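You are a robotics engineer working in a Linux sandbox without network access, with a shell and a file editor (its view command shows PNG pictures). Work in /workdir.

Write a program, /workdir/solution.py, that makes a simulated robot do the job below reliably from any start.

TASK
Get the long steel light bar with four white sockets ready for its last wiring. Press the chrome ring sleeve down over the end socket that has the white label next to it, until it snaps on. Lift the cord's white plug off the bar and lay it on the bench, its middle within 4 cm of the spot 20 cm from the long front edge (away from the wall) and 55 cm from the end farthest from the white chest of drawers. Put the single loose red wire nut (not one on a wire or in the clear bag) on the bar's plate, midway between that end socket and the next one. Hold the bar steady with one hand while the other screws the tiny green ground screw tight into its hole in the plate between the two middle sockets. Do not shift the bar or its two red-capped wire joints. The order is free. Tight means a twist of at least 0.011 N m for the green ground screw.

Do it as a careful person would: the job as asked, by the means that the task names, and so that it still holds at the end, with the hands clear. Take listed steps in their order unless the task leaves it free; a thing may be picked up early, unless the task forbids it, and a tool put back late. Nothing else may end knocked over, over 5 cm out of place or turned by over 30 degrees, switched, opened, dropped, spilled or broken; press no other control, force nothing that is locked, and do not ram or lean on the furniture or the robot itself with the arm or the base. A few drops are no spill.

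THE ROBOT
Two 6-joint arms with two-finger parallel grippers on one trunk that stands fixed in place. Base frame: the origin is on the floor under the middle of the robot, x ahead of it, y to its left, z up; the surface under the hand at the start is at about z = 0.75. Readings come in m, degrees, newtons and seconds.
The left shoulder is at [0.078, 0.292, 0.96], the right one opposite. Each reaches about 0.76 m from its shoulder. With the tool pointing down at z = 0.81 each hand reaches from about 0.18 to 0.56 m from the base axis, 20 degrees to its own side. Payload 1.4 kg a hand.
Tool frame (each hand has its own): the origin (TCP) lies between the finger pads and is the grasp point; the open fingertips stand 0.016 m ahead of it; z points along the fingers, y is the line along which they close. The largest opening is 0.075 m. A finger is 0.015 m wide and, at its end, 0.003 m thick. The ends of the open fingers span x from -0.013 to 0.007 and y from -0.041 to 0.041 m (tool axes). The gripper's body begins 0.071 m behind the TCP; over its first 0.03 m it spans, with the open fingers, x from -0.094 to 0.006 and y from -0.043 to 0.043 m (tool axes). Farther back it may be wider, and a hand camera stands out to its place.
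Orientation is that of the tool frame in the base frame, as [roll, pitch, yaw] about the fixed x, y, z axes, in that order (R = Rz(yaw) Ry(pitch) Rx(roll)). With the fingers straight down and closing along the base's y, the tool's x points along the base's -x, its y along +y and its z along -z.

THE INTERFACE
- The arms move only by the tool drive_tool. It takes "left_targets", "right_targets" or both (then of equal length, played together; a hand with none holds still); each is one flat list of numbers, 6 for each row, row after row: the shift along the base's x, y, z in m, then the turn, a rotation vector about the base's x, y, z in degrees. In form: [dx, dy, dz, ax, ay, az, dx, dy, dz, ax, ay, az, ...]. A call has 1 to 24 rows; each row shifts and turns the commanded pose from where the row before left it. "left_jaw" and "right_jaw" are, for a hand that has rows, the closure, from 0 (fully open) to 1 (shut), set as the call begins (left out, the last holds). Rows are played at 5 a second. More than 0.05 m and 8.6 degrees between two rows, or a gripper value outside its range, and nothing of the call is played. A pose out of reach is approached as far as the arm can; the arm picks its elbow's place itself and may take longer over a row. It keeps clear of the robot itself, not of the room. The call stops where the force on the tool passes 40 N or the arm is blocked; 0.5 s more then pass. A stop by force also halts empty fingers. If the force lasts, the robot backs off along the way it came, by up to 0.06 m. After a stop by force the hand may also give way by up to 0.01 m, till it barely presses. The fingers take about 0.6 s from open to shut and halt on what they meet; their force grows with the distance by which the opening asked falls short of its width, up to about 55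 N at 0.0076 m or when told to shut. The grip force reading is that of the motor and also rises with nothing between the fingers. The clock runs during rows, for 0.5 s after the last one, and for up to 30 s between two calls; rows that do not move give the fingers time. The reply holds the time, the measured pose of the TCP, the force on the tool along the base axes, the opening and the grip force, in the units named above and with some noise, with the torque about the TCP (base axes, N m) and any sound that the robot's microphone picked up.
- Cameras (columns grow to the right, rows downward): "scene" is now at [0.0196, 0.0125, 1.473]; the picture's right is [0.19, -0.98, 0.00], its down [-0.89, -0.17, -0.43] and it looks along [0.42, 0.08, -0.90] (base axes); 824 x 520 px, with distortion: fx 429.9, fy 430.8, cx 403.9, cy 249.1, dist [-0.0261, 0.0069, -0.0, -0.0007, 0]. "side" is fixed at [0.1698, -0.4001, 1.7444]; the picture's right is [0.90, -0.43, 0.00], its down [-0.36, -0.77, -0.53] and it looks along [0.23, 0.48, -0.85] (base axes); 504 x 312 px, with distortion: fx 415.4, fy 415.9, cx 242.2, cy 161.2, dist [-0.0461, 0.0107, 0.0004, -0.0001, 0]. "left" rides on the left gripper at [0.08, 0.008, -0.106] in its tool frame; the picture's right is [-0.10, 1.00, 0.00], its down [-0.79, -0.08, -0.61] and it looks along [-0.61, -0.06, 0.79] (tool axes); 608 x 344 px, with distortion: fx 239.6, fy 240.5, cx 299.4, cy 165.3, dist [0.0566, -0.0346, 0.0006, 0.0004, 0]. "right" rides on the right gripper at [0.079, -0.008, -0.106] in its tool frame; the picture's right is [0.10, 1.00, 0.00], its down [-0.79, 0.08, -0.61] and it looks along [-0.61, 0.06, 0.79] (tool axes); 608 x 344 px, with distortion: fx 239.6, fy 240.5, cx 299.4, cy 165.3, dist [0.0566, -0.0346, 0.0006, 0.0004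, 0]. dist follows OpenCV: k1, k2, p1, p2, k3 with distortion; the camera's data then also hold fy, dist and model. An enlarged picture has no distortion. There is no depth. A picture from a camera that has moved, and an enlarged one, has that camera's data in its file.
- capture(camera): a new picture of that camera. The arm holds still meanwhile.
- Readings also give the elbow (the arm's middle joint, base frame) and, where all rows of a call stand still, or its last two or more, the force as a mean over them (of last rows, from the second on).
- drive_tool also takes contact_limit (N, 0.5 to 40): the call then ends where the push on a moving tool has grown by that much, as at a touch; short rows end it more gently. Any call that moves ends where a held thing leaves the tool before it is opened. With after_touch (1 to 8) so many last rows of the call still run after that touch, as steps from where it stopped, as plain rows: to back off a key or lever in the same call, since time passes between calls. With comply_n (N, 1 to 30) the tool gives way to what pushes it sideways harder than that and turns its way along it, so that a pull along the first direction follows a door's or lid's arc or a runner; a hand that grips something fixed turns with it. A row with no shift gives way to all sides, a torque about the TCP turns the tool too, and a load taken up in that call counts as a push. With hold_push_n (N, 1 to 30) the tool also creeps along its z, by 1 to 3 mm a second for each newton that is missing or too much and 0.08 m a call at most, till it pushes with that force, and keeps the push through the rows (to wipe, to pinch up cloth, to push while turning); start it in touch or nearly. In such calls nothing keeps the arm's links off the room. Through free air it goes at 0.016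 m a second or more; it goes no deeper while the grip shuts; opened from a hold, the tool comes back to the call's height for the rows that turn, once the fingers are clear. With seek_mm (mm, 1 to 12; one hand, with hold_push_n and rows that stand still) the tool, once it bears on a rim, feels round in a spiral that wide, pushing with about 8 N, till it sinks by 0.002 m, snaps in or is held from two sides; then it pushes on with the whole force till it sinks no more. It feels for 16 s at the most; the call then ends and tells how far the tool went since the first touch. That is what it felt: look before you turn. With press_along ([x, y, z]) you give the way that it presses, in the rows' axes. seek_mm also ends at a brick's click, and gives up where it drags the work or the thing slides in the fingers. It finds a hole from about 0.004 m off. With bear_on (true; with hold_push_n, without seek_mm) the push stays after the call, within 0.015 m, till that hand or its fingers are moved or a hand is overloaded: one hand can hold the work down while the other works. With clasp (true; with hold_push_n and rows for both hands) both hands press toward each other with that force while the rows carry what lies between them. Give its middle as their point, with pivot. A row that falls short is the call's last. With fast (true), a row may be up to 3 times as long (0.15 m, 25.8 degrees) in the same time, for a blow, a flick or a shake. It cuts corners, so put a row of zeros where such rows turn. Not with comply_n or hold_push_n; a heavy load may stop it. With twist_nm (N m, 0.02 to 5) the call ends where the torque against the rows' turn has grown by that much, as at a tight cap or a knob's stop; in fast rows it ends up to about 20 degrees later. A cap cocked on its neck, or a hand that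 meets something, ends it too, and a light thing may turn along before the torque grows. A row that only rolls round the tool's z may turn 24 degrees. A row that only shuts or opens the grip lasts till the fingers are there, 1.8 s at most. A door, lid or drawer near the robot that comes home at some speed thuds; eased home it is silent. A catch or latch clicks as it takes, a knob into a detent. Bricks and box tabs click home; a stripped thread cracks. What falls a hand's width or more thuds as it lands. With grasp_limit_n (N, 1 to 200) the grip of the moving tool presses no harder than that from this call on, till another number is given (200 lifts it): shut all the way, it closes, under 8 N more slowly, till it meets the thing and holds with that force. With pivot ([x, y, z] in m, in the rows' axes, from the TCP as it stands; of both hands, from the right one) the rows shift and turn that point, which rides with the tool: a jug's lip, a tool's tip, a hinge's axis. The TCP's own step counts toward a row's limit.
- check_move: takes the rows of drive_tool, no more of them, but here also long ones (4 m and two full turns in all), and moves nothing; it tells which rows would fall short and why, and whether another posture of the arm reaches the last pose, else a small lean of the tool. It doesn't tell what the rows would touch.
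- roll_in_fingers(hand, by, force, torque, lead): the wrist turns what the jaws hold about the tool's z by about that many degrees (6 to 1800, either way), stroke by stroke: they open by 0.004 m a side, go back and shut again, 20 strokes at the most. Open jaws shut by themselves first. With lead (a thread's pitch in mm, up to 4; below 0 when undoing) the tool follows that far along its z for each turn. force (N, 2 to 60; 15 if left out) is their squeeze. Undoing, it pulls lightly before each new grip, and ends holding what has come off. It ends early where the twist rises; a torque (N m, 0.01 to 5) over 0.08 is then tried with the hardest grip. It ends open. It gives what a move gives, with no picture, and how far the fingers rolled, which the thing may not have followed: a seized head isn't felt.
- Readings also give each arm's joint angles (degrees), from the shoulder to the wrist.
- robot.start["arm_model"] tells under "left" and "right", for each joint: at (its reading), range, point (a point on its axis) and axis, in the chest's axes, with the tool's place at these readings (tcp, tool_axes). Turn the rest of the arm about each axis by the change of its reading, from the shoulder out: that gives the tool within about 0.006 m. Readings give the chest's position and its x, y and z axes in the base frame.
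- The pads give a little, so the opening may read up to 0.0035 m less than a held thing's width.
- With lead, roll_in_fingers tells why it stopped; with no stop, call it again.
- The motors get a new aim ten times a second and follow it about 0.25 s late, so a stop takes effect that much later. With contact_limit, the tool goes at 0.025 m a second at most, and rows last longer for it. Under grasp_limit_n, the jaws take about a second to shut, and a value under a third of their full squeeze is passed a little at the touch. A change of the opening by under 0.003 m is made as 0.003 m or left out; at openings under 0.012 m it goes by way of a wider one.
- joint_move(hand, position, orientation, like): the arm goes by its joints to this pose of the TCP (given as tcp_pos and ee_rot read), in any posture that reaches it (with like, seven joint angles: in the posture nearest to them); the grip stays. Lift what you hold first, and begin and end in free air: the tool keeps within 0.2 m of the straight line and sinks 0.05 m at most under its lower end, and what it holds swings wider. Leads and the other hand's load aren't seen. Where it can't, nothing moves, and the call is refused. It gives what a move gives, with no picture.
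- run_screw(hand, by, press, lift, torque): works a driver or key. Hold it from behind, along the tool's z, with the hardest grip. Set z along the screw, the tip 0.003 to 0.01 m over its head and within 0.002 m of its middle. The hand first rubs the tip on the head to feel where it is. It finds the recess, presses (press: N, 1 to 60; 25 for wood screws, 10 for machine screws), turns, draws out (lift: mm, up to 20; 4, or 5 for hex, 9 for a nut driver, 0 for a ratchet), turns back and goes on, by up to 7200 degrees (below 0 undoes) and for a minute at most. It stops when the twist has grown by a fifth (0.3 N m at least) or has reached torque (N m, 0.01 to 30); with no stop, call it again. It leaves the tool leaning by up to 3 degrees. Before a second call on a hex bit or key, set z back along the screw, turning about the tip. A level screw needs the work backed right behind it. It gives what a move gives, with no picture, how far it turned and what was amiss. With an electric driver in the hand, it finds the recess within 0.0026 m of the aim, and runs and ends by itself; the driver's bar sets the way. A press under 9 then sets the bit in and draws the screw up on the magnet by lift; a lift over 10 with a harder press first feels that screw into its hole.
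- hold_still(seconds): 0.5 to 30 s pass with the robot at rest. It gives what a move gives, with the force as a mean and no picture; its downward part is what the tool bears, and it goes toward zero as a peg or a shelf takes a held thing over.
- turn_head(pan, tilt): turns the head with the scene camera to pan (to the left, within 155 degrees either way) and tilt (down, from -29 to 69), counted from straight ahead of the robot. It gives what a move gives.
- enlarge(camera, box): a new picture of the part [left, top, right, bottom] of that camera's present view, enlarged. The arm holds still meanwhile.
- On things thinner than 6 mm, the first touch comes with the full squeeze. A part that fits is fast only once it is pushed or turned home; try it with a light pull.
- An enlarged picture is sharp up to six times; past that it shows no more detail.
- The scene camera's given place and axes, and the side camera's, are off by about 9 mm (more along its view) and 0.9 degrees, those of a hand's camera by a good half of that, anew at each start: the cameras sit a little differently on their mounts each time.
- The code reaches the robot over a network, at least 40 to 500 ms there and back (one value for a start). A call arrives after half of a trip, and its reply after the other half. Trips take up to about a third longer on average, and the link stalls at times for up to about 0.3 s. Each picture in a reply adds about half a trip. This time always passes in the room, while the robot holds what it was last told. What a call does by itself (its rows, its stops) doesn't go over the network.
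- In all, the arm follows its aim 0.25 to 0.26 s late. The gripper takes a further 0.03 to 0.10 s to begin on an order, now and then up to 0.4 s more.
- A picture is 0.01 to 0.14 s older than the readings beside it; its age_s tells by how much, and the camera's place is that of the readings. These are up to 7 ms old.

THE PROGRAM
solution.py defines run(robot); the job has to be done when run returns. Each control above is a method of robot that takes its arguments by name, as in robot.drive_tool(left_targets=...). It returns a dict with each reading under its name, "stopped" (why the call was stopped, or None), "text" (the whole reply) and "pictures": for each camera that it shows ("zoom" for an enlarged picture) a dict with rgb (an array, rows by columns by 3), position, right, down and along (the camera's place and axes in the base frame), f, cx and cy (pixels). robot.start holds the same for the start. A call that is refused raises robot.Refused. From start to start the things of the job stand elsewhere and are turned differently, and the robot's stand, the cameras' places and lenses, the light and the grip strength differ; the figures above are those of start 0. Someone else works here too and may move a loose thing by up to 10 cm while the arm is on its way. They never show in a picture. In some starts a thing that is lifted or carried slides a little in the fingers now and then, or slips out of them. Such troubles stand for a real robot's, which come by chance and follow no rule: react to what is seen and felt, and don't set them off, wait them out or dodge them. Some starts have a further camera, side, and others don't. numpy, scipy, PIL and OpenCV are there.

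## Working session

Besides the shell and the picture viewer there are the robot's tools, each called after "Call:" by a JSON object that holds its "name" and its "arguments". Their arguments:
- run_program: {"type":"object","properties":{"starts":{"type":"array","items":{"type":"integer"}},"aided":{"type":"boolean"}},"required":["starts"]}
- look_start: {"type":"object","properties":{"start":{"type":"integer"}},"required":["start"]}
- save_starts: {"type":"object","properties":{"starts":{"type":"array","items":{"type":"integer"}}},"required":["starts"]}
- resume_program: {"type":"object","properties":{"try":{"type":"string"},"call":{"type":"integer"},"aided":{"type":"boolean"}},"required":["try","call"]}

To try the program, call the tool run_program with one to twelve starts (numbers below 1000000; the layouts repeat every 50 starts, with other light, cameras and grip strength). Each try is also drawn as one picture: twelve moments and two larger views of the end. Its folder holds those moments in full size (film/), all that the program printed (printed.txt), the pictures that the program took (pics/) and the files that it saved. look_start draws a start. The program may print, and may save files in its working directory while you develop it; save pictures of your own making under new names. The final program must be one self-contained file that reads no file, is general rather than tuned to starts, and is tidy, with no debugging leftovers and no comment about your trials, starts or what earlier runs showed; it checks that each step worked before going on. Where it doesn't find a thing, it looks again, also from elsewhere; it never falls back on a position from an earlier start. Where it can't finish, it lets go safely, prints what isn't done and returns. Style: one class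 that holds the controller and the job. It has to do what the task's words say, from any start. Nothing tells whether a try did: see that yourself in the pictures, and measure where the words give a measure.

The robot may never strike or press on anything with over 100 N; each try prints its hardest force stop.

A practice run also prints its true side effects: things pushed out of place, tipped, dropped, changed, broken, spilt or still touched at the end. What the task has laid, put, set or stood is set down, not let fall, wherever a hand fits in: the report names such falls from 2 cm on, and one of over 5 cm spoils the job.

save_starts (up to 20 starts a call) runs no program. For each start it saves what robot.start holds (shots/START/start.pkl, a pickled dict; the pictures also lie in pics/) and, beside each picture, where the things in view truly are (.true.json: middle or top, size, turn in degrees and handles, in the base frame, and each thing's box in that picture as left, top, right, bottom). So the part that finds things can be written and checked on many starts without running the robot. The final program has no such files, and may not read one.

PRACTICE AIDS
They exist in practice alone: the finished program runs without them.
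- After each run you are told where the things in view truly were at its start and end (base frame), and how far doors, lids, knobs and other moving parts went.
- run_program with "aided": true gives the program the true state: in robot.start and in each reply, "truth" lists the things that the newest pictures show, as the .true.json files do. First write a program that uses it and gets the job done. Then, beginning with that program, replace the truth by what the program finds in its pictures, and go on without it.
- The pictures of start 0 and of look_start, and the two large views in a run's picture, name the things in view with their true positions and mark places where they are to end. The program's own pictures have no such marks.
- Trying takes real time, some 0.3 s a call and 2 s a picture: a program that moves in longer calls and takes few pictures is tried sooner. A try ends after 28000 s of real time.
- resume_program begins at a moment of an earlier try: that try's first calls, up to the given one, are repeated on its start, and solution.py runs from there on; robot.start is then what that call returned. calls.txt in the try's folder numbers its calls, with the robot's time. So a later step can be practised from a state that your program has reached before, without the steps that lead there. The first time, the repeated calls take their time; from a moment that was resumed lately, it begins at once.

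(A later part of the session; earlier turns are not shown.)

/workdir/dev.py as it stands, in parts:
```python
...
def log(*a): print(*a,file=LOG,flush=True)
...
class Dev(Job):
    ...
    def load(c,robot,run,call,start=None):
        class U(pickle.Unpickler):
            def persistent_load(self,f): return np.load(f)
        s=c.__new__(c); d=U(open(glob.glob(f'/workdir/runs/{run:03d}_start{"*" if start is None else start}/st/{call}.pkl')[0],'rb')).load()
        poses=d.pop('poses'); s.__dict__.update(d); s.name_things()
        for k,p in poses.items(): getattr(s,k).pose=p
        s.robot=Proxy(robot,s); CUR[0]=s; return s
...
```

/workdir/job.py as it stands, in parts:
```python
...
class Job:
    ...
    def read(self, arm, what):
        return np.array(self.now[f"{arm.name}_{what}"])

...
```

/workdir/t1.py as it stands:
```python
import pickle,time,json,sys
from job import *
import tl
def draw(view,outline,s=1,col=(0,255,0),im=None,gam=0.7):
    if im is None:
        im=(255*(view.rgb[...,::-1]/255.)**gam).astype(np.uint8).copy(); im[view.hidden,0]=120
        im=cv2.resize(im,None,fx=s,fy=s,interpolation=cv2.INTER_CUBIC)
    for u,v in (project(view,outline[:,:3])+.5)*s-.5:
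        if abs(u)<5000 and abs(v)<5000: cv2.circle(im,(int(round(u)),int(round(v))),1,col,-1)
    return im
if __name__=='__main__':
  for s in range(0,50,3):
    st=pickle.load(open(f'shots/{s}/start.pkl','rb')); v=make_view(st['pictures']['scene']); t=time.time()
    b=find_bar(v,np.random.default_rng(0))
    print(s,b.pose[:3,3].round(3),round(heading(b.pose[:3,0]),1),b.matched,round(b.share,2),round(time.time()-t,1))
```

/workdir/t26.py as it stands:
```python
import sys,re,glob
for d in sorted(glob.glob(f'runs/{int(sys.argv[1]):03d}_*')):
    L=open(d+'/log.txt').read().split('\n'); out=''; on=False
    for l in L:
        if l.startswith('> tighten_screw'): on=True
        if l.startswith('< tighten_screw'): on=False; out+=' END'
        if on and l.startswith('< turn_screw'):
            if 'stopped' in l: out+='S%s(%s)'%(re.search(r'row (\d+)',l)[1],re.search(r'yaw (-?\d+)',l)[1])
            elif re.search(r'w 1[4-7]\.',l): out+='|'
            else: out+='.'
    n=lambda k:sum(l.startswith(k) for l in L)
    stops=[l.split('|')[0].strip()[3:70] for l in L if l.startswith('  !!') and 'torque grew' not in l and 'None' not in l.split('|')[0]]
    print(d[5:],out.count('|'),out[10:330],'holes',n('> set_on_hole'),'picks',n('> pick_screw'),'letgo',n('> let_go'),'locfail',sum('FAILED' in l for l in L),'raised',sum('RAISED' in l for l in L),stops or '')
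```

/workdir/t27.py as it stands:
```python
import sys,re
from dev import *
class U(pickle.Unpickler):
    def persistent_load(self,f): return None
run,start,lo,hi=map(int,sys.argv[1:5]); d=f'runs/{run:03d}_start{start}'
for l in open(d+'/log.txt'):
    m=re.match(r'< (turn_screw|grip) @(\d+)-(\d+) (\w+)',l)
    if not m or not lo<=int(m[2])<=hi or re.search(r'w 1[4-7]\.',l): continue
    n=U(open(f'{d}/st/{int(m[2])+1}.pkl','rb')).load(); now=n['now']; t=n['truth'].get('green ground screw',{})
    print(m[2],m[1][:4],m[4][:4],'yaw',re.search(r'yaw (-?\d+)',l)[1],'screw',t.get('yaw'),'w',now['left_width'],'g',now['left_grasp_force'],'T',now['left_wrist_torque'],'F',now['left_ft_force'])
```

```bash
cd /workdir; python t26.py 48 | cut -c1-260; python t26.py 49 | cut -c1-330; grep -n "tighten_screw" runs/048_start15/log.txt runs/049_start533/log.txt runs/049_start938/log.txt runs/049_start128/log.txt
```

```text
048_start14 0  holes 0 picks 0 letgo 1 locfail 0 raised 1 
048_start15 7 .|S12(71).|S8(93).|S7(92).|S10(80).|S9(79)S3(75) END holes 1 picks 1 letgo 1 locfail 0 raised 0 
048_start16 12 |.|.|.|.|.|S10(79).|S6(99)S3(96) END holes 1 picks 1 letgo 1 locfail 2 raised 0 
048_start18 12 |.|.|.|.|.|.|S8(87)S3(76) END holes 1 picks 1 letgo 1 locfail 2 raised 0 
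048_start19 12 |S11(72).|.|.|.|.|S11(79).|S6(96)S3(92) END holes 1 picks 1 letgo 1 locfail 0 raised 0 
048_start20 12 |.|.|.|.|.|.|S5(102)S3(97) END holes 1 picks 1 letgo 1 locfail 0 raised 0 
048_start21 12 |.|.|.|.|.|.|S5(102)S3(97) END holes 1 picks 1 letgo 1 locfail 0 raised 0 
048_start22 12 |.|.|.|.|.|.|S3(112)S3(107) END holes 1 picks 1 letgo 1 locfail 2 raised 0 
048_start24 12 |.|.|.|.|.|.|S8(89)S3(80) END holes 1 picks 1 letgo 1 locfail 0 raised 0 
048_start26 12 |.|.|.|.|.|.|S4(103)S3(99) END holes 1 picks 1 letgo 1 locfail 1 raised 0 
048_start27 12 |.|.|.|.|.|.|S7(90)S3(87) END holes 1 picks 1 letgo 1 locfail 0 raised 0 
048_start45 12 |.|.|.|.|.|.|S8(91)S3(87) END holes 1 picks 1 letgo 9 locfail 54 raised 19 
049_start128 38 |.|.|.|.|.|.|S6(97)S3(92)|S7(92).|S7(92).|S7(94)S3(90)|S7(93)S3(81)|S7(91)S3(80)|S7(91)S4(76)|S7(92)S3(80)||S8(87). END|S7(94).|S6(96)S3(90)|S6(96)S3(90)|S6(96)S3(92)|S6(95)S3(90)|S6(95)S3(90)|S7(93)S2(88)|S7(93)S3(89)|S7(93)S3(88)|S8(89).||S7(90)S3(85)|| END|.|S6(95)S3(91)|S3(115)S5(97) END holes 1 picks 3 letgo
049_start14 44 |.|.|.|.|.|.|S8(89)S3(79)|S8(88).|S8(89).|S8(88).|S7(90)S3(85)|S3(116)S6(91)|S7(91)S3(85)|S3(114)S6(90)|S7(89)S3(85)|. END|S9(85).|S7(92)S3(87)|S7(91)S3(84)|S7(91)S3(80)|S7(89).|S7(91)S4(79)|S8(89)S3(85)|S7(91)S3(87)|S8(89)S3(84)|S7(89)S3(86)|S8(88)S3(82)|S8(87)S3(79)|.|S3(116).|.|. END|S7(93)S3(88)|S3(115)S6(91)|
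049_start15 13 (104)S8(76)|S6(98)S8(67)|S7(95).|S7(93)S3(87)|.|.|S7(92).|S6(102)S6(77)|S3(114)S4(100) END holes 1 picks 1 letgo 7 locfail 0 raised 25 ['call 67 stopped in row 4 (left hand): the arm was blocked (hand on ', 'call 92 stopped in row 4 (left hand): the arm was blocked (hand on ', 'call 120 stopped in row 3 (left hand
049_start229 0  holes 6 picks 6 letgo 8 locfail 0 raised 15 ['call 1015 stopped in row 15 (left hand): the held thing left the to']
049_start330 21 |.|.|.|.|.|.|S7(90)S3(80)|S8(89)S3(80)|S8(88)S3(77)|S8(86).|S8(86)S3(75)|S8(87)S3(83)|S8(88)S3(81)|S9(85)S3(82)|S3(116)S7(87)|S3(117)S3(105) END holes 1 picks 1 letgo 1 locfail 0 raised 1 ['call 452 stopped in row 8 (left hand): the held thing left the tool']
049_start432 12 |.|.|.|.|.|.|S3(109)S2(105) END holes 1 picks 1 letgo 1 locfail 0 raised 0 
049_start45 62 |.|.|.|.|.|.|S7(92)S3(89)|S7(92)S3(88)|S3(115)S6(91)|S7(93)S3(91)|S3(115)S6(92)|S3(116)S6(92)|S3(116)S6(92)|S3(115)S6(92)|S7(91)S3(88)|S3(116)S6(91)|S3(115)S6(91)|S8(91)S3(88)|S3(109)S5(90)|S6(94)S3(88)|S3(114)S7(87)|.|S8(86)S2(84)|.|S3(116). END|S7(91).|S8(89)S2(84)|S7(91)S3(87)|S3(115)S6(91)|S3(116)S6(92)|S8(92)
049_start533 27 13(66).|S11(77).|S8(91).|S12(71).|S10(76)S3(72)|.|S12(69)S3(63)|S6(95)S2(91)|S7(93)S3(89)|S6(95)S2(92)|S6(94)S3(89)|S7(92).|S7(93)S3(89)|S7(91).|.|.|.|.|.|. END|S6(98)S2(96)|S6(98)S3(95)|S5(101)S3(98) END holes 1 picks 2 letgo 3 locfail 0 raised 5 ['call 64 stopped in row 6 (left hand): the held thing left the to
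049_start635 36 |.|.|.|.|.|.|S6(98).|S6(97)S3(90)|S6(98)S3(93)|S5(99)S3(94)|S6(98)S3(91)|S6(96)S3(91)|S6(97)S4(83)|S6(96).|S6(96)S3(90)|S6(95).|.|.|.|.|.|.|.|.|. END|S6(97).|S6(99).|S6(100)S3(95)|S6(97).|S6(97).|S5(99)S3(97) END holes 1 picks 2 letgo 2 locfail 0 raised 4 ['call 505 stopped in row 8 (left hand): the held thing le
049_start736 12 |.|.|.|.|.|.|S3(109)S3(103) END holes 1 picks 1 letgo 1 locfail 0 raised 0 
049_start837 12 |.|.|.|.|.|.|S3(111)S3(104) END holes 1 picks 1 letgo 1 locfail 1 raised 0 
049_start938 12 |.|.|S12(67).|S12(69).|S12(72).|S11(71).|S3(113)S3(110) END holes 1 picks 1 letgo 1 locfail 0 raised 0 
runs/048_start15/log.txt:144:> tighten_screw @240 
runs/048_start15/log.txt:229:< tighten_screw @240-373 None L tip [-24.5 -12.3   7.5] yaw 75 lean 30 w 15.6 Fz 0.7 
runs/049_start533/log.txt:177:> tighten_screw @304 
runs/049_start533/log.txt:453:< tighten_screw @304-722 RAISED Slipped('the left hand has lost its hold')
runs/049_start533/log.txt:509:> tighten_screw @845 
runs/049_start533/log.txt:550:< tighten_screw @845-909 None L tip [-27.8  -9.3   6.7] yaw 98 lean 30 w 15.7 Fz -0.1 
runs/049_start938/log.txt:134:> tighten_screw @207 
runs/049_start938/log.txt:267:< tighten_screw @207-404 None L tip [-25.9  -8.9   8.4] yaw 109 lean 31 w 15.7 Fz 1.1 
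runs/049_start128/log.txt:145:> tighten_screw @252 
runs/049_start128/log.txt:382:< tighten_screw @252-637 RAISED Slipped('the left hand has lost its hold')
runs/049_start128/log.txt:424:> tighten_screw @719 
runs/049_start128/log.txt:594:< tighten_screw @719-988 RAISED Slipped("the left hand's grip has missed")
runs/049_start128/log.txt:636:> tighten_screw @1063 
runs/049_start128/log.txt:674:< tighten_screw @1063-1121 None L tip [-26.6 -10.8   6.2] yaw 97 lean 28 w 16.5 Fz -0.8 
```

```bash
cd /workdir; python t27.py 48 15 250 400 | cut -c1-200; sed -n '/^> tighten_screw/,/^< tighten_screw/p' runs/048_start15/log.txt | tail -42 | cut -c1-220
```

```text
259 grip None yaw 120 screw -86.0 w 0.007 g 10.0 T [-0.08, -0.04, -0.06] F [-1.5, 1.3, 2.2]
260 turn None yaw 58 screw -147.0 w 0.007 g 9.8 T [0.11, 0.06, 0.05] F [1.3, -0.9, 3.0]
273 grip None yaw 120 screw -144.0 w 0.007 g 12.1 T [-0.06, 0.02, -0.02] F [-1.4, 2.0, 2.0]
274 turn stop yaw 62 screw 156.0 w 0.007 g 12.3 T [0.01, 0.06, -0.02] F [-0.3, -0.2, 0.7]
276 turn None yaw 58 screw 153.0 w 0.007 g 12.2 T [0.02, -0.01, 0.08] F [-1.0, -0.1, 0.4]
291 grip None yaw 120 screw 155.0 w 0.007 g 12.8 T [0.02, 0.08, -0.03] F [1.1, -1.2, 3.1]
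292 turn stop yaw 71 screw 108.0 w 0.007 g 13.0 T [-0.01, -0.08, -0.01] F [-2.1, 0.7, 0.2]
294 turn None yaw 59 screw 96.0 w 0.007 g 13.3 T [0.03, 0.03, 0.06] F [1.4, -1.5, -0.8]
310 grip None yaw 120 screw 95.0 w 0.0068 g 16.2 T [-0.01, 0.07, -0.02] F [0.2, 0.5, 3.5]
311 turn stop yaw 93 screw 70.0 w 0.0068 g 16.3 T [-0.08, -0.08, -0.03] F [-4.1, 2.8, 0.7]
313 turn None yaw 58 screw 35.0 w 0.0068 g 16.9 T [0.07, 0.05, 0.08] F [2.8, -3.0, 1.4]
329 grip None yaw 120 screw 36.0 w 0.0065 g 20.1 T [-0.02, 0.04, -0.01] F [0.3, -0.5, 2.7]
330 turn stop yaw 92 screw 10.0 w 0.0068 g 20.7 T [-0.02, -0.07, 0.01] F [-0.6, 1.5, 0.3]
332 turn None yaw 58 screw -25.0 w 0.0068 g 20.6 T [0.07, 0.05, 0.07] F [2.9, -1.6, 0.3]
347 grip None yaw 120 screw -24.0 w 0.0068 g 21.0 T [-0.04, 0.08, -0.06] F [0.9, -0.8, 2.3]
348 turn stop yaw 80 screw -62.0 w 0.0068 g 21.3 T [-0.11, -0.04, -0.05] F [-4.6, 3.3, 0.1]
350 turn None yaw 58 screw -84.0 w 0.0068 g 21.3 T [0.08, 0.02, 0.05] F [2.2, -1.5, 1.0]
367 grip None yaw 120 screw -84.0 w 0.0065 g 22.1 T [-0.07, -0.05, 0.0] F [-3.1, 2.5, 2.3]
368 turn stop yaw 79 screw -123.0 w 0.0068 g 22.3 T [-0.09, -0.01, -0.01] F [-2.5, 0.8, 0.9]
370 turn stop yaw 75 screw -127.0 w 0.0065 g 22.7 T [-0.09, -0.04, -0.01] F [-3.1, 1.3, 0.7]
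  !! call 312 stopped in row 8 (left hand): the torque grew by the amount asked; the commanded pose is now the measured one | left joints allow a turn about the tool's z of: [160.0, -80.0] | stopped in row 8 (left hand):
< turn_screw @311-313 stopped in row 8 (left hand): the torque grew by the amount asked; the commanded pose is now the measured one L tip [-23.5 -10.    6.9] yaw 93 lean 28 w 6.8 Fz 0.5 ([-24, -12, 4], 70.0, 0)
< turn_screw @313-314 None L tip [-21.4 -10.2   6.7] yaw 58 lean 28 w 6.8 Fz 1.4 ([-24, -12, 4], 35.0, 2)
< nudge @314-315 None L tip [-21.3 -10.2   7. ] yaw 58 lean 28 w 6.8 Fz -2.0 
< release @315-316 None L tip [-21.6  -9.7   7. ] yaw 58 lean 28 w 15.6 Fz -1.6 
< nudge @316-317 None L tip [-22.6 -11.4  12.3] yaw 58 lean 28 w 15.6 Fz -2.6 
< turn_screw @317-318 None L tip [-26.5  -7.9  24.6] yaw 120 lean 28 w 15.6 Fz 0.8 ([-24, -12, 4], 35.0, 0)
  fit#48 screw 71 0.69 [-22.7 -15.1   8.6] yaw 118 tilt 0
< measure_screw @318-319  L tip [-26.5  -7.9  24.6] yaw 120 lean 28 w 15.6 Fz 0.8 top [-22.7 -15.1   8.6] in tool [14.7  0.  26.3] truth ([-24, -12, 4], 35.0, 0)
< lower @319-328  L tip [-24.7 -11.5   9.3] yaw 120 lean 28 w 15.6 Fz 2.1 miss [-0.2 -0.1  0.1]
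< nudge @328-329 None L tip [-24.5 -11.2   6.6] yaw 120 lean 28 w 15.6 Fz 2.8 
< grip @329-330 None L tip [-24.8 -11.1   6.7] yaw 120 lean 28 w 6.5 Fz 2.7 
  !! call 331 stopped in row 7 (left hand): the torque grew by the amount asked; the commanded pose is now the measured one | left joints allow a turn about the tool's z of: [160.0, -80.0] | stopped in row 7 (left hand):
< turn_screw @330-332 stopped in row 7 (left hand): the torque grew by the amount asked; the commanded pose is now the measured one L tip [-23.8 -10.3   7. ] yaw 92 lean 29 w 6.8 Fz -0.8 ([-23, -13, 4], 6.0, 2)
< turn_screw @332-333 None L tip [-21.8 -10.6   6.9] yaw 58 lean 29 w 6.8 Fz 0.3 ([-23, -13, 4], -25.0, 1)
< nudge @333-334 None L tip [-21.8 -10.7   7. ] yaw 58 lean 29 w 6.8 Fz -1.8 
< release @334-335 None L tip [-22.4 -10.3   7.4] yaw 58 lean 29 w 15.6 Fz -1.3 
< nudge @335-336 None L tip [-23.9 -13.1  12.3] yaw 58 lean 28 w 15.6 Fz -2.3 
< turn_screw @336-337 None L tip [-27.2  -8.5  24.3] yaw 120 lean 29 w 15.6 Fz 0.5 ([-23, -13, 4], -25.0, 0)
  fit#49 screw 71 0.69 [-22.7 -14.6   8.2] yaw 118 tilt 0
< measure_screw @337-338  L tip [-27.2  -8.5  24.3] yaw 120 lean 29 w 15.6 Fz 0.5 top [-22.7 -14.6   8.2] in tool [14.5 -1.  26.4] truth ([-23, -13, 4], -25.0, 0)
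< lower @338-346  L tip [-25.2 -11.5   8.4] yaw 120 lean 29 w 15.6 Fz 1.1 miss [-0.7  0.3 -0.5]
< nudge @346-347 None L tip [-24.7 -10.9   6.7] yaw 120 lean 29 w 15.6 Fz 1.8 
< grip @347-348 None L tip [-25.2 -10.    7.1] yaw 120 lean 30 w 6.8 Fz 2.3 
  !! call 349 stopped in row 10 (left hand): the torque grew by the amount asked; the commanded pose is now the measured one | left joints allow a turn about the tool's z of: [150.0, -90.0] | stopped in row 10 (left hand
< turn_screw @348-350 stopped in row 10 (left hand): the torque grew by the amount asked; the commanded pose is now the measured one L tip [-22.6 -11.2   7. ] yaw 80 lean 30 w 6.8 Fz -0.8 ([-24, -14, 4], -62.0, 2)
< turn_screw @350-351 None L tip [-21.5 -11.5   6.8] yaw 58 lean 29 w 6.8 Fz 1.0 ([-24, -14, 4], -84.0, 2)
< nudge @351-352 None L tip [-21.5 -11.5   7.1] yaw 58 lean 29 w 6.8 Fz -0.9 
< release @352-353 None L tip [-21.7 -10.9   8.3] yaw 58 lean 30 w 15.6 Fz -0.3 
< nudge @353-354 None L tip [-22.3 -11.7  12.5] yaw 58 lean 29 w 15.6 Fz -2.1 
< turn_screw @354-355 None L tip [-26.   -8.1  24.3] yaw 120 lean 30 w 15.6 Fz -0.1 ([-24, -14, 4], -84.0, 0)
  fit#50 screw 75 0.73 [-23.2 -16.4   8.1] yaw 120 tilt 0
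< measure_screw @355-356  L tip [-26.   -8.1  24.3] yaw 120 lean 30 w 15.6 Fz -0.1 top [-23.2 -16.4   8.1] in tool [15.5  1.2 25.8] truth ([-24, -14, 4], -84.0, 0)
< lower @356-366  L tip [-26.3 -14.7   7.7] yaw 120 lean 30 w 15.6 Fz 1.9 miss [-2.1  0.8 -1.3]
< nudge @366-367 None L tip [-25.8 -14.1   7.1] yaw 120 lean 30 w 15.6 Fz 2.8 
< grip @367-368 None L tip [-25.7 -12.8   7.1] yaw 120 lean 30 w 6.5 Fz 2.3 
  !! call 369 stopped in row 9 (left hand): the torque grew by the amount asked; the commanded pose is now the measured one | left joints allow a turn about the tool's z of: [150.0, -90.0] | stopped in row 9 (left hand):
< turn_screw @368-370 stopped in row 9 (left hand): the torque grew by the amount asked; the commanded pose is now the measured one L tip [-23.1 -12.4   7.3] yaw 79 lean 31 w 6.5 Fz -0.1 ([-24, -14, 4], -123.0, 2)
  !! call 371 stopped in row 3 (left hand): the torque grew by the amount asked; the commanded pose is now the measured one | left joints allow a turn about the tool's z of: [140.0, -100.0] | stopped in row 3 (left hand)
< turn_screw @370-372 stopped in row 3 (left hand): the torque grew by the amount asked; the commanded pose is now the measured one L tip [-22.7 -12.6   7.2] yaw 75 lean 30 w 6.5 Fz -0.3 ([-24, -14, 4], -127.0, 2)
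< release @372-373 None L tip [-24.5 -12.3   7.5] yaw 75 lean 30 w 15.6 Fz 0.7 
< tighten_screw @240-373 None L tip [-24.5 -12.3   7.5] yaw 75 lean 30 w 15.6 Fz 0.7 
```

```bash
cd /workdir; cp job.py job_v6.py; sed -n '/^> screw_in /,/^> set_on_hole/p' runs/049_start229/log.txt | head -60 | cut -c1-200; cat t28.py
```

```text
> screw_in @99 
> seek @99 ground screw
  fit#26 bar 390 0.65 [-0.2  1.8  0. ] yaw 0 tilt 0
  speck#27 [-142.8   77.4    6. ]
< seek @99-100 None L tip [-404.  -164.9  199.9] yaw 114 lean 1 w 41.4 Fz -0.7 at [-142.8   77.4    6. ] truth [([-143, 78, 3], -90.0, 0)]
> pick_screw @100 
> close_in @100 ground screw
  locate#28 left  91 0.64 tw [ 2.3 -1.8 -0.7] [-0.1  0.5  0.1] tip [-143.4   83.5   49.8] 2.1
  speck#29 [-142.8   82.     6. ]
< settle @104-107 True L tip [-142.    86.9   26.5] yaw 73 lean 26 w 16.6 Fz 1.6 miss [0.5 0.5 2. ]
  locate#30 left  75 0.61 tw [-0.  -0.2 -0. ] [ 0.1 -0.1  0. ] tip [-142.2   86.9   26.5] 2.1
  speck#31 [-143.2   79.2    6. ]
< settle @109-112 True L tip [-141.1   83.4   13.2] yaw 73 lean 26 w 16.6 Fz 1.8 miss [-0.1 -0.8 -0.2]
< close_in @100-112 None L tip [-141.1   83.4   13.2] yaw 73 lean 26 w 16.6 Fz 1.8 at [-143.2   79.2    6. ] truth [([-143, 78, 3], -90.0, 0)]
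  fit#32 screw 71 0.69 [-144.3   77.1    7.1] yaw 114 tilt 0
< measure_screw @112-113  L tip [-141.1   83.4   13.2] yaw 73 lean 26 w 16.6 Fz 1.8 top [-144.3   77.1    7.1] in tool [ 9.   1.2 18.5] truth ([-143, 78, 3], -90.0, 0)
< lower @113-117  L tip [-143.    79.9    3.7] yaw 73 lean 26 w 16.6 Fz 2.1 miss [-1.5 -0.2 -0.8]
< nudge @117-118 None L tip [-143.3   80.     3.5] yaw 73 lean 26 w 16.6 Fz 3.8 
< nudge @118-119 None L tip [-143.5   80.     3.2] yaw 73 lean 26 w 16.6 Fz 6.5 
< nudge @119-120 None L tip [-143.5   80.     3.5] yaw 73 lean 26 w 16.6 Fz 4.1 
< touch_down @117-120  L tip [-143.5   80.     3.5] yaw 73 lean 26 w 16.6 Fz 4.1 touch tip [-143.    79.9    3.7]
  fit#33 screw 71 0.69 [-145.9   76.9    6.8] yaw 114 tilt 0
< measure_screw @120-121  L tip [-143.5   80.     3.5] yaw 73 lean 26 w 16.6 Fz 4.1 top [-145.8   77.2    6.6] in tool [ 1.7  1.4 11.7] truth ([-143, 78, 3], -90.0, 0)
< rise @121-127 None L tip [-143.7   78.     8.7] yaw 73 lean 24 w 16.6 Fz -1.3 
< lower @127-135  L tip [-144.4   82.5    8.3] yaw 73 lean 26 w 16.6 Fz 0.4 miss [ 1.  -0.1  3.2]
< nudge @135-136 None L tip [-144.4   82.5    8.3] yaw 73 lean 26 w 16.6 Fz 0.2 
  fit#34 screw 71 0.69 [-146.7   77.5    7.4] yaw 114 tilt 0
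< measure_screw @136-137  L tip [-144.4   82.5    8.3] yaw 73 lean 26 w 16.6 Fz 0.2 top [-146.4   78.6    6.6] in tool [ 4.6  0.8 15.7] truth ([-143, 78, 3], -90.0, 0)
< lower @137-147  L tip [-145.6   84.     3.7] yaw 73 lean 26 w 16.6 Fz 2.4 miss [ 1.   0.7 -1.5]
< nudge @147-148 None L tip [-145.6   84.1    3.8] yaw 73 lean 26 w 16.6 Fz 0.8 
  fit#35 screw 68 0.66 [-146.7   77.7    6.8] yaw 114 tilt 0
< measure_screw @148-149  L tip [-145.6   84.1    3.8] yaw 73 lean 26 w 16.6 Fz 0.8 top [-146.6   78.     6.6] in tool [ 4.2 -0.8 10.8] truth ([-143, 78, 3], -90.0, 0)
< rise @149-153 None L tip [-147.1   80.3    7.3] yaw 73 lean 24 w 16.6 Fz -2.0 
< lower @153-165  L tip [-144.8   82.4    5.3] yaw 73 lean 25 w 16.6 Fz 1.3 miss [ 0.1 -0.4  0.2]
< nudge @165-166 None L tip [-144.9   82.4    5.3] yaw 73 lean 25 w 16.6 Fz -0.4 
  fit#36 screw 65 0.68 [-145.2   77.4    7. ] yaw 114 tilt 0
< measure_screw @166-167  L tip [-144.9   82.4    5.3] yaw 73 lean 25 w 16.6 Fz -0.4 top [-145.    78.     6.6] in tool [ 3.3 -1.2 13. ] truth ([-143, 78, 3], -90.0, 0)
< grip @167-168 None L tip [-145.5   81.1    5.2] yaw 73 lean 25 w 7.2 Fz -0.3 
  fit#37 screw 49 0.78 [-146.3   78.2    6.2] yaw 120 tilt 1
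< measure_screw @168-169  L tip [-145.5   81.1    5.2] yaw 73 lean 25 w 7.2 Fz -0.3 top [-146.5   77.7    6.6] in tool [ 2.6 -0.1 13.2] truth ([-144, 77, 3], -85.0, 0)
< screw_in_hand @168-169  L tip [-145.5   81.1    5.2] yaw 73 lean 25 w 7.2 Fz -0.3  held [ 2.6 -0.  13.2] pitch -25
< pick_screw @100-169  L tip [-145.5   81.1    5.2] yaw 73 lean 25 w 7.2 Fz -0.3 ([-144, 77, 3], -85.0, 0) held [ 2.6 -0.  13.2] pitch -25
> start_screw @169 
< rise @169-173 None L tip [-145.9   79.9   11.1] yaw 73 lean 24 w 6.8 Fz -1.5 
< withdraw @169-174 None L tip [-144.6   82.7   36.5] yaw 73 lean 27 w 6.8 Fz -1.9 
  locate#38 left  195 0.59 tw [-1.3  0.4  1.8] [ 0.1 -0.   0.3] tip [-25.8  -7.4  20.5] 1.8
  fit#39 screw 42 0.51 [-26.5 -13.8  19.3] yaw 148 tilt 0
< measure_screw @178-179  L tip [-27.1 -11.9  21.5] yaw 120 lean 25 w 6.8 Fz -0.4 top [-25.8 -15.2  20.4] in tool [ 3.7  0.5 15.5] truth ([-26, -15, 20], -22.0, 22)
< screw_in_hand @178-179  L tip [-27.1 -11.9  21.5] yaw 120 lean 25 w 6.8 Fz -0.4  held [ 3.7  0.  15.5] pitch -25
< settle @179-185 True L tip [-25.7 -10.   15.9] yaw 120 lean 25 w 6.8 Fz 0.6 miss [-0.4 -0.1 -1.7]
> set_on_hole @185 
> screw_in @1021 
> seek @1021 ground screw
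  fit#120 bar 293 0.72 [-0.7  2.1  0. ] yaw 0 tilt 0
  speck#121 [-30.7   3.9   6. ]
< seek @1021-1024 None L tip [-405.5 -165.   204.4] yaw 115 lean 1 w 4.0 Fz -2.1 at [-30.7   3.9   6. ] truth [([-31, 4, 5], 102.0, 57)]
> pick_screw @1024 
> close_in @1024 ground screw
  locate#122 left  284 0.68 tw [-0.1 -1.   0.7] [-0.2 -0.3 -0.3] tip [-28.5  11.3  48.1] 1.5
  speck#123 [-30.5   4.3   6. ]
import sys
from dev import *
run,start,a,b=map(int,sys.argv[1:5])
class R: start={}
for c in range(a,b+1):
    j=Dev.load(R,run,c,start); print(c,j.state(j.left),j.read(j.left,'grasp_force'),j.T('green ground screw'))
```

```bash
cd /workdir; python t28.py 49 229 166 180; grep -h "^< screw_in_hand" runs/04[789]_*/log.txt | awk '{print}' | sed -E 's/.*(w [0-9.]+).*held (\[.*\]).*/\1 \2/' | paste - - - - | head -30; grep -h -A3 "^> start_screw" runs/04[789]_*/log.txt | grep -c rise; grep -h "^< measure_screw" runs/04[789]_*/log.txt | grep -v "w 1[4-7]\." | sed -E 's/.*truth \((.*)\)/\1/' | awk -F, '{print $NF}' | sort -n | uniq -c
```

```text
166 L tip [-144.9   82.4    5.3] yaw 73 lean 25 w 16.6 Fz -0.4 0.0 ([-143, 78, 3], -90.0, 0)
167 L tip [-144.9   82.4    5.3] yaw 73 lean 25 w 16.6 Fz -0.4 0.0 ([-143, 78, 3], -90.0, 0)
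168 L tip [-145.5   81.1    5.2] yaw 73 lean 25 w 7.2 Fz -0.3 40.4 ([-144, 77, 3], -85.0, 0)
169 L tip [-145.5   81.1    5.2] yaw 73 lean 25 w 7.2 Fz -0.3 40.4 ([-144, 77, 3], -85.0, 0)
170 L tip [-145.4   80.6    5.3] yaw 73 lean 25 w 6.8 Fz -1.1 40.6 ([-145, 76, 3], -85.0, 0)
171 L tip [-145.9   79.7    5.2] yaw 73 lean 25 w 6.8 Fz -1.5 40.4 ([-145, 75, 3], -84.0, 1)
172 L tip [-146.    78.5    6.7] yaw 73 lean 24 w 6.8 Fz -1.5 40.5 ([-146, 74, 4], -84.0, 1)
173 L tip [-145.9   79.9   11.1] yaw 73 lean 24 w 6.8 Fz -1.5 40.3 ([-145, 76, 9], -83.0, 1)
174 L tip [-144.6   82.7   36.5] yaw 73 lean 27 w 6.8 Fz -1.9 26.4 ([-144, 79, 33], -69.0, 22)
175 L tip [-24.6  65.1  49.5] yaw 95 lean 26 w 6.8 Fz 0.1 26.3 ([-24, 64, 46], -48.0, 22)
176 L tip [-26.5  -8.7  22.3] yaw 120 lean 24 w 6.8 Fz -1.2 25.6 ([-25, -10, 18], -23.0, 23)
177 L tip [-25.8  -7.4  20.5] yaw 120 lean 24 w 6.8 Fz -1.2 25.6 ([-25, -10, 18], -23.0, 23)
178 L tip [-27.1 -11.9  21.5] yaw 120 lean 25 w 6.8 Fz -0.4 25.9 ([-26, -15, 20], -22.0, 22)
179 L tip [-27.1 -11.9  21.5] yaw 120 lean 25 w 6.8 Fz -0.4 25.9 ([-26, -15, 20], -22.0, 22)
180 L tip [-26.9 -11.9  21.5] yaw 120 lean 25 w 6.8 Fz -0.6 26.1 ([-26, -15, 20], -22.0, 22)
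w 7.3 [ 4.  -0.  12.5]	w 7.3 [ 4.  -0.  12.6]	w 7.4 [ 4.3  0.  11.5]	w 7.4 [ 4.4  0.  11.5]
w 6.6 [ 2.8  0.  12.3]	w 6.6 [ 2.9 -0.  12.4]	w 7.3 [ 0.6 -0.  15.1]	w 7.3 [ 0.6 -0.  15.1]
w 6.5 [ 3.6  0.  12.3]	w 6.5 [ 3.5 -0.  12.3]	w 7.6 [ 3.   0.  12.9]	w 7.6 [ 3.   0.  12.9]
w 7.2 [ 1.8 -0.  14. ]	w 7.2 [ 1.8 -0.  14. ]	w 7.2 [ 2.3  0.  12.7]	w 7.2 [ 2.3 -0.  12.7]
w 7.4 [ 2.6  0.  12.1]	w 7.4 [ 2.7  0.  12.1]	w 7.3 [ 3.1  0.  12.3]	w 7.3 [ 3.1  0.  12.3]
w 7.2 [ 3.8 -0.  12.8]	w 7.2 [ 3.8 -0.  12.9]	w 7.4 [ 3.4  0.  12.3]	w 7.4 [ 3.5  0.  12.4]
w 7.2 [ 2.2  0.  13.1]	w 7.2 [ 2.2  0.  13.1]	w 7.1 [ 2.2 -0.  13.8]	w 7.1 [ 2.2 -0.  13.8]
w 7.4 [ 4.  0. 12.]	w 7.4 [ 4.  0. 12.]	w 6.4 [ 1.3 -0.  13.4]	w 6.4 [ 1.3  0.  13.4]
w 7.4 [ 2.9  0.  13.2]	w 7.4 [ 2.9  0.  13.2]	w 7.1 [ 3.1  0.  12.6]	w 7.1 [ 3.1  0.  12.7]
w 7.4 [ 3.3 -0.  12.6]	w 7.4 [ 3.3 -0.  12.6]	w 7.5 [ 3.8  0.  11.8]	w 7.5 [ 3.8  0.  11.8]
w 7.3 [ 2.9 -0.  12.7]	w 7.3 [ 2.9 -0.  12.7]	w 7.0 [ 2.6 -0.  12.9]	w 7.0 [ 4.   0.  12.5]
w 7.3 [ 1.5  0.  13.1]	w 7.3 [ 1.6  0.  13.2]	w 7.3 [ 3.3  0.  12.8]	w 6.9 [ 2.6  0.  13. ]
w 7.0 [ 3.6  0.  11.7]	w 7.0 [ 3.6  0.  11.7]	w 7.2 [ 2.6 -0.  13.2]	w 6.8 [ 3.7  0.  15.5]
w 6.8 [ 3.7  0.  15.5]	w 6.8 [ 3.7  0.  15.5]	w 6.8 [ 3.7  0.  15.5]	w 6.8 [ 3.7  0.  15.5]
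w 6.8 [ 3.7  0.  15.5]	w 7.4 [ 3.7  0.  11.7]	w 7.4 [ 3.7  0.  11.7]	w 7.1 [ 2.2  0.  13.1]
w 7.1 [ 2.2 -0.  13.1]	w 7.5 [ 3.2  0.  13.5]	w 7.5 [ 3.2  0.  13.5]	w 7.3 [ 2.9  0.  12.1]
w 7.3 [ 2.1  0.  12.8]	w 7.3 [ 3.8  0.  13.2]	w 7.3 [ 2.6  0.  13.4]	w 7.3 [ 2.6 -0.  13.4]
w 6.6 [ 3.1  0.  12.7]	w 7.1 [ 1.9 -0.  12.8]	w 6.9 [ 1.9 -0.  12.8]	w 6.3 [ 4.7  0.  12.1]
w 7.2 [ 1.   0.  12.8]	w 7.2 [ 1.   0.  12.8]	w 7.1 [ 4.1  0.  12.5]	w 6.9 [ 4.1  0.  12.5]
w 6.6 [ 3.   0.  13.5]	w 6.3 [ 3.   0.  13.5]		
24
     40  0
      1 < measure_screw @341-342 None L tip [-19.6   7.2  33.8] yaw 120 lean 30 w 6.8 Fz 1.0 
      1 < measure_screw @491-492 None L tip [-17.5   7.1  29.6] yaw 120 lean 29 w 6.8 Fz 0.4 
      1 < measure_screw @569-570 None L tip [-20.5   5.5  33.2] yaw 120 lean 29 w 6.8 Fz 1.0 
      1 < measure_screw @748-749 None L tip [-19.1   2.8  31.1] yaw 120 lean 29 w 6.8 Fz 0.3 
      1 < measure_screw @860-861 None L tip [-21.8   2.8  32. ] yaw 120 lean 28 w 6.8 Fz 0.5 
     24  1
      5  2
      1  3
      1  4
      1  5
      1  22
```

```bash
cd /workdir; cat > t29.py <<'E'
import sys,re
from dev import *
class U(pickle.Unpickler):
    def persistent_load(self,f): return None
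for run in map(int,sys.argv[1:]):
  for d in sorted(glob.glob(f'runs/{run:03d}_start*')):
    n=len(glob.glob(d+'/st/*.pkl')); last=None; out=[]
    L=open(d+'/log.txt').read()
    marks=[(int(m[2]),m[1]) for m in re.finditer(r'^> (draw_through|carry_plug|hold_bar|pick_screw|start_screw|tighten_screw|press_sleeve|place_nut) @(\d+)',L,re.M)]
    for c in range(n):
        try: s=U(open(f'{d}/st/{c}.pkl','rb')).load()
        except Exception: continue
        cur={a:(s[a].holds,float(s['now'][a+'_grasp_force']),float(s['now'][a+'_width']),s['now'][a+'_tcp_pos'][2]) for a in('left','right')}
        ph=[m for k,m in marks if k<=c][-1:] 
        if last and ph and ph[0]!='tighten_screw':
            for a in cur:
                if last[a][0] and (cur[a][0] or 'left the tool' in s['now']['text']) and (abs(cur[a][1]-last[a][1])>0.2*last[a][1] or abs(cur[a][2]-last[a][2])>0.0007) and last[a][1]>3:
                    out.append(f"{ph[0]}@{c} {a[0]} g{last[a][1]:.0f}>{cur[a][1]:.0f} w{last[a][2]*1e3:.1f}>{cur[a][2]*1e3:.1f} z{last[a][3]-.75:.3f}>{cur[a][3]-.75:.3f}")
        last=cur
    if out: print(d[5:],' | '.join(out[:5]))
E
python t29.py 43 47 48 49 | cut -c1-300
```

```text
043_start11 carry_plug@61 l g21>18 w22.2>0.0 z0.021>0.037
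047_start11 pick_screw@161 l g48>28 w7.4>7.4 z0.049>0.060 | pick_screw@195 l g26>28 w7.4>6.7 z0.021>0.020 | place_nut@486 r g22>16 w11.5>10.7 z0.052>0.047
047_start45 carry_plug@70 l g21>26 w22.9>22.9 z0.034>0.059
048_start15 start_screw@201 l g39>28 w7.3>7.3 z0.016>0.019
048_start21 carry_plug@63 l g21>27 w22.9>22.9 z0.020>0.035
049_start14 start_screw@187 l g39>37 w7.3>6.6 z0.022>0.021 | pick_screw@631 l g44>42 w7.3>6.6 z0.022>0.023 | press_sleeve@1205 r g32>0 w48.5>49.2 z0.022>0.057
049_start229 start_screw@174 l g40>26 w6.8>6.8 z0.024>0.049 | start_screw@1015 l g28>0 w6.5>0.7 z0.030>0.045
049_start45 start_screw@187 l g41>28 w7.5>7.5 z0.019>0.025 | start_screw@221 l g28>30 w7.5>6.6 z0.017>0.017 | start_screw@1290 r g26>26 w2.0>4.2 z0.031>0.033 | start_screw@1291 r g26>25 w4.2>2.0 z0.033>0.032 | start_screw@1293 l g40>0 w7.3>0.0 z0.041>0.058
049_start533 carry_plug@64 l g25>0 w23.1>4.6 z0.018>0.036 | carry_plug@89 l g21>25 w23.1>22.4 z0.035>0.055 | start_screw@265 l g40>28 w7.3>7.3 z0.058>0.069
049_start837 carry_plug@64 l g22>26 w22.8>22.3 z0.055>0.055
049_start938 place_nut@509 r g10>16 w12.9>12.3 z0.026>0.026
```

```bash
cd /workdir; grep -n -A22 "^> fetch_sleeve" runs/049_start14/log.txt | cut -c1-220 | sed -n 8,40p; grep -B6 -A8 "call 1015" runs/049_start229/log.txt | cut -c1-220; grep -B4 -A4 "call 64 " runs/049_start533/log.txt | cut -c1-260
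```

```text
767-  fit#109 sleeve 156 0.78 [324.5  28.9  -1.2] yaw 83 tilt 0
768-< settle @1196-1198 True R tip [324.3  28.4  18.1] yaw 95 lean 10 w 74.9 Fz -0.6 miss [-0.6  0.1  0.3]
769-  locate#110 right  114 0.73 tw [-0.5 -1.1 -0.5] [ 0.1  0.2 -0.1] tip [323.3  29.   18.6] 1.0
770-  fit#111 sleeve 129 0.64 [324.4  29.1  -0.5] yaw 83 tilt 1
771-< settle @1200-1203 True R tip [323.8  29.7   7.7] yaw 95 lean 10 w 74.9 Fz 1.6 miss [0.6 0.7 1.2]
772-< close_in @1191-1203 None R tip [323.8  29.7   7.7] yaw 95 lean 10 w 74.9 Fz 1.6 at [324.4  29.1  -0.5] truth [([324, 31, 11], -90.0, 0)]
773-< grip @1203-1204 None R tip [324.7  30.    5.4] yaw 95 lean 10 w 48.5 Fz 2.0 
774-  locate#112 right  200 0.62 tw [-0.8  1.3  0.9] [ 0.1  0.1 -0. ] tip [279.   14.6  39.8] 1.7
775-  fit#113 sleeve 99 0.64 [279.3  13.2  34. ] yaw 95 tilt 2
776-< settle @1207-1217 True R tip [275.2  15.7  61.9] yaw 107 lean 9 w 48.5 Fz -2.5 miss [-1.3 -0.2 -1.4]
777-< settle @1217-1219 True R tip [250.9  10.2  62.2] yaw 107 lean 9 w 48.5 Fz -0.6 miss [ 1.6 -4.6 -1.1]
778-< settle @1219-1224 True R tip [216.8   0.6  61.5] yaw 107 lean 9 w 48.5 Fz -1.8 miss [-0.7  0.3 -1.9]
779-  locate#114 right  222 0.48 tw [-0.6  0.8  0.4] [-0.  -0.1 -0. ] tip [217.7   1.1  61. ] 1.3
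780-  fit#115 sleeve 103 0.66 [217.8  -0.1  52.4] yaw 96 tilt 1
781-< settle @1226-1231 True R tip [217.4   0.7  54.5] yaw 108 lean 9 w 48.5 Fz -0.9 miss [-0.5 -0.3 -1.6]
782-  locate#116 right  218 0.49 tw [-0.3 -0.3 -0.2] [-0.  -0.1 -0. ] tip [217.2   1.   54.6] 1.5
  locate#119 left  184 0.56 tw [ 0.2  0.8 -0.5] [0.1 0.  0. ] tip [-22.3  -3.1   7. ] 1.4
< set_on_hole @865-1005 None L tip [-22.3  -3.1   7. ] yaw 121 lean 26 w 6.5 Fz 2.6 plate_error -1.7 point [-20.4  -6.   -0.2]
< turn_screw @1005-1006 None L tip [-17.6  -0.4   7.4] yaw 58 lean 27 w 6.5 Fz 2.8 ([-21, -3, 5], -75.0, 42)
> thread_holds @1006 
< thread_holds @1006-1012 False L tip [-13.8   1.8  10.7] yaw 57 lean 28 w 6.5 Fz -2.8 ([-19, 0, 7], -75.0, 42)
< rise @1012-1014 None L tip [-14.2   2.2  17.3] yaw 57 lean 28 w 6.5 Fz -3.2 
  !! call 1015 stopped in row 15 (left hand): the held thing left the tool; the commanded pose is now the measured one | left joints allow a turn about the tool's z of: [100.0, -50.0] | stopped in row 15 (left hand): the
< turn_screw @1014-1016 RAISED Slipped('the left hand has lost its hold')
< start_screw @169-1016 RAISED Slipped('the left hand has lost its hold')
< screw_in @99-1016 RAISED Slipped('the left hand has lost its hold')
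> let_go @1016 left
< release @1016-1017 None L tip [-16.9   7.   31.5] yaw 121 lean 29 w 4.0 Fz 0.1 
< rise @1017-1020 None L tip [-17.6   6.1  36.9] yaw 120 lean 29 w 4.0 Fz -1.2 
< withdraw @1017-1021 None L tip [-17.3   6.3  61.7] yaw 121 lean 30 w 4.0 Fz 0.0 
< let_go @1016-1021 None L tip [-17.3   6.3  61.7] yaw 121 lean 30 w 4.0 Fz 0.0 
  fit#17 plug 80 0.57 [-24.2 -18.9   9.1] yaw 46 tilt 3
< settle @56-62 True L tip [-24.4 -19.4   4.7] yaw 45 lean 5 w 32.5 Fz 1.4 miss [-0.5  0.2 -0.9]
< close_in @45-62 None L tip [-24.4 -19.4   4.7] yaw 45 lean 5 w 32.5 Fz 1.4 at [-24.2 -18.9   9.1] truth [([-24, -20, 10], -128.0, 90)]
< grip @62-63 None L tip [-24.5 -19.4   4.2] yaw 45 lean 5 w 23.1 Fz 1.0 
  !! call 64 stopped in row 6 (left hand): the held thing left the tool; the commanded pose is now the measured one | left joints allow a turn about the tool's z of: [110.0, -130.0] | stopped in row 6 (left hand): the held thing left the tool; the commanded po
< carry_plug @45-65 RAISED Slipped('the left hand has lost its hold')
< lay_plug @37-65 RAISED Slipped('the left hand has lost its hold')
> let_go @65 left
< release @65-66 None L tip [-27.7 -23.3  20.7] yaw 45 lean 5 w 3.8 Fz 1.0 
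```

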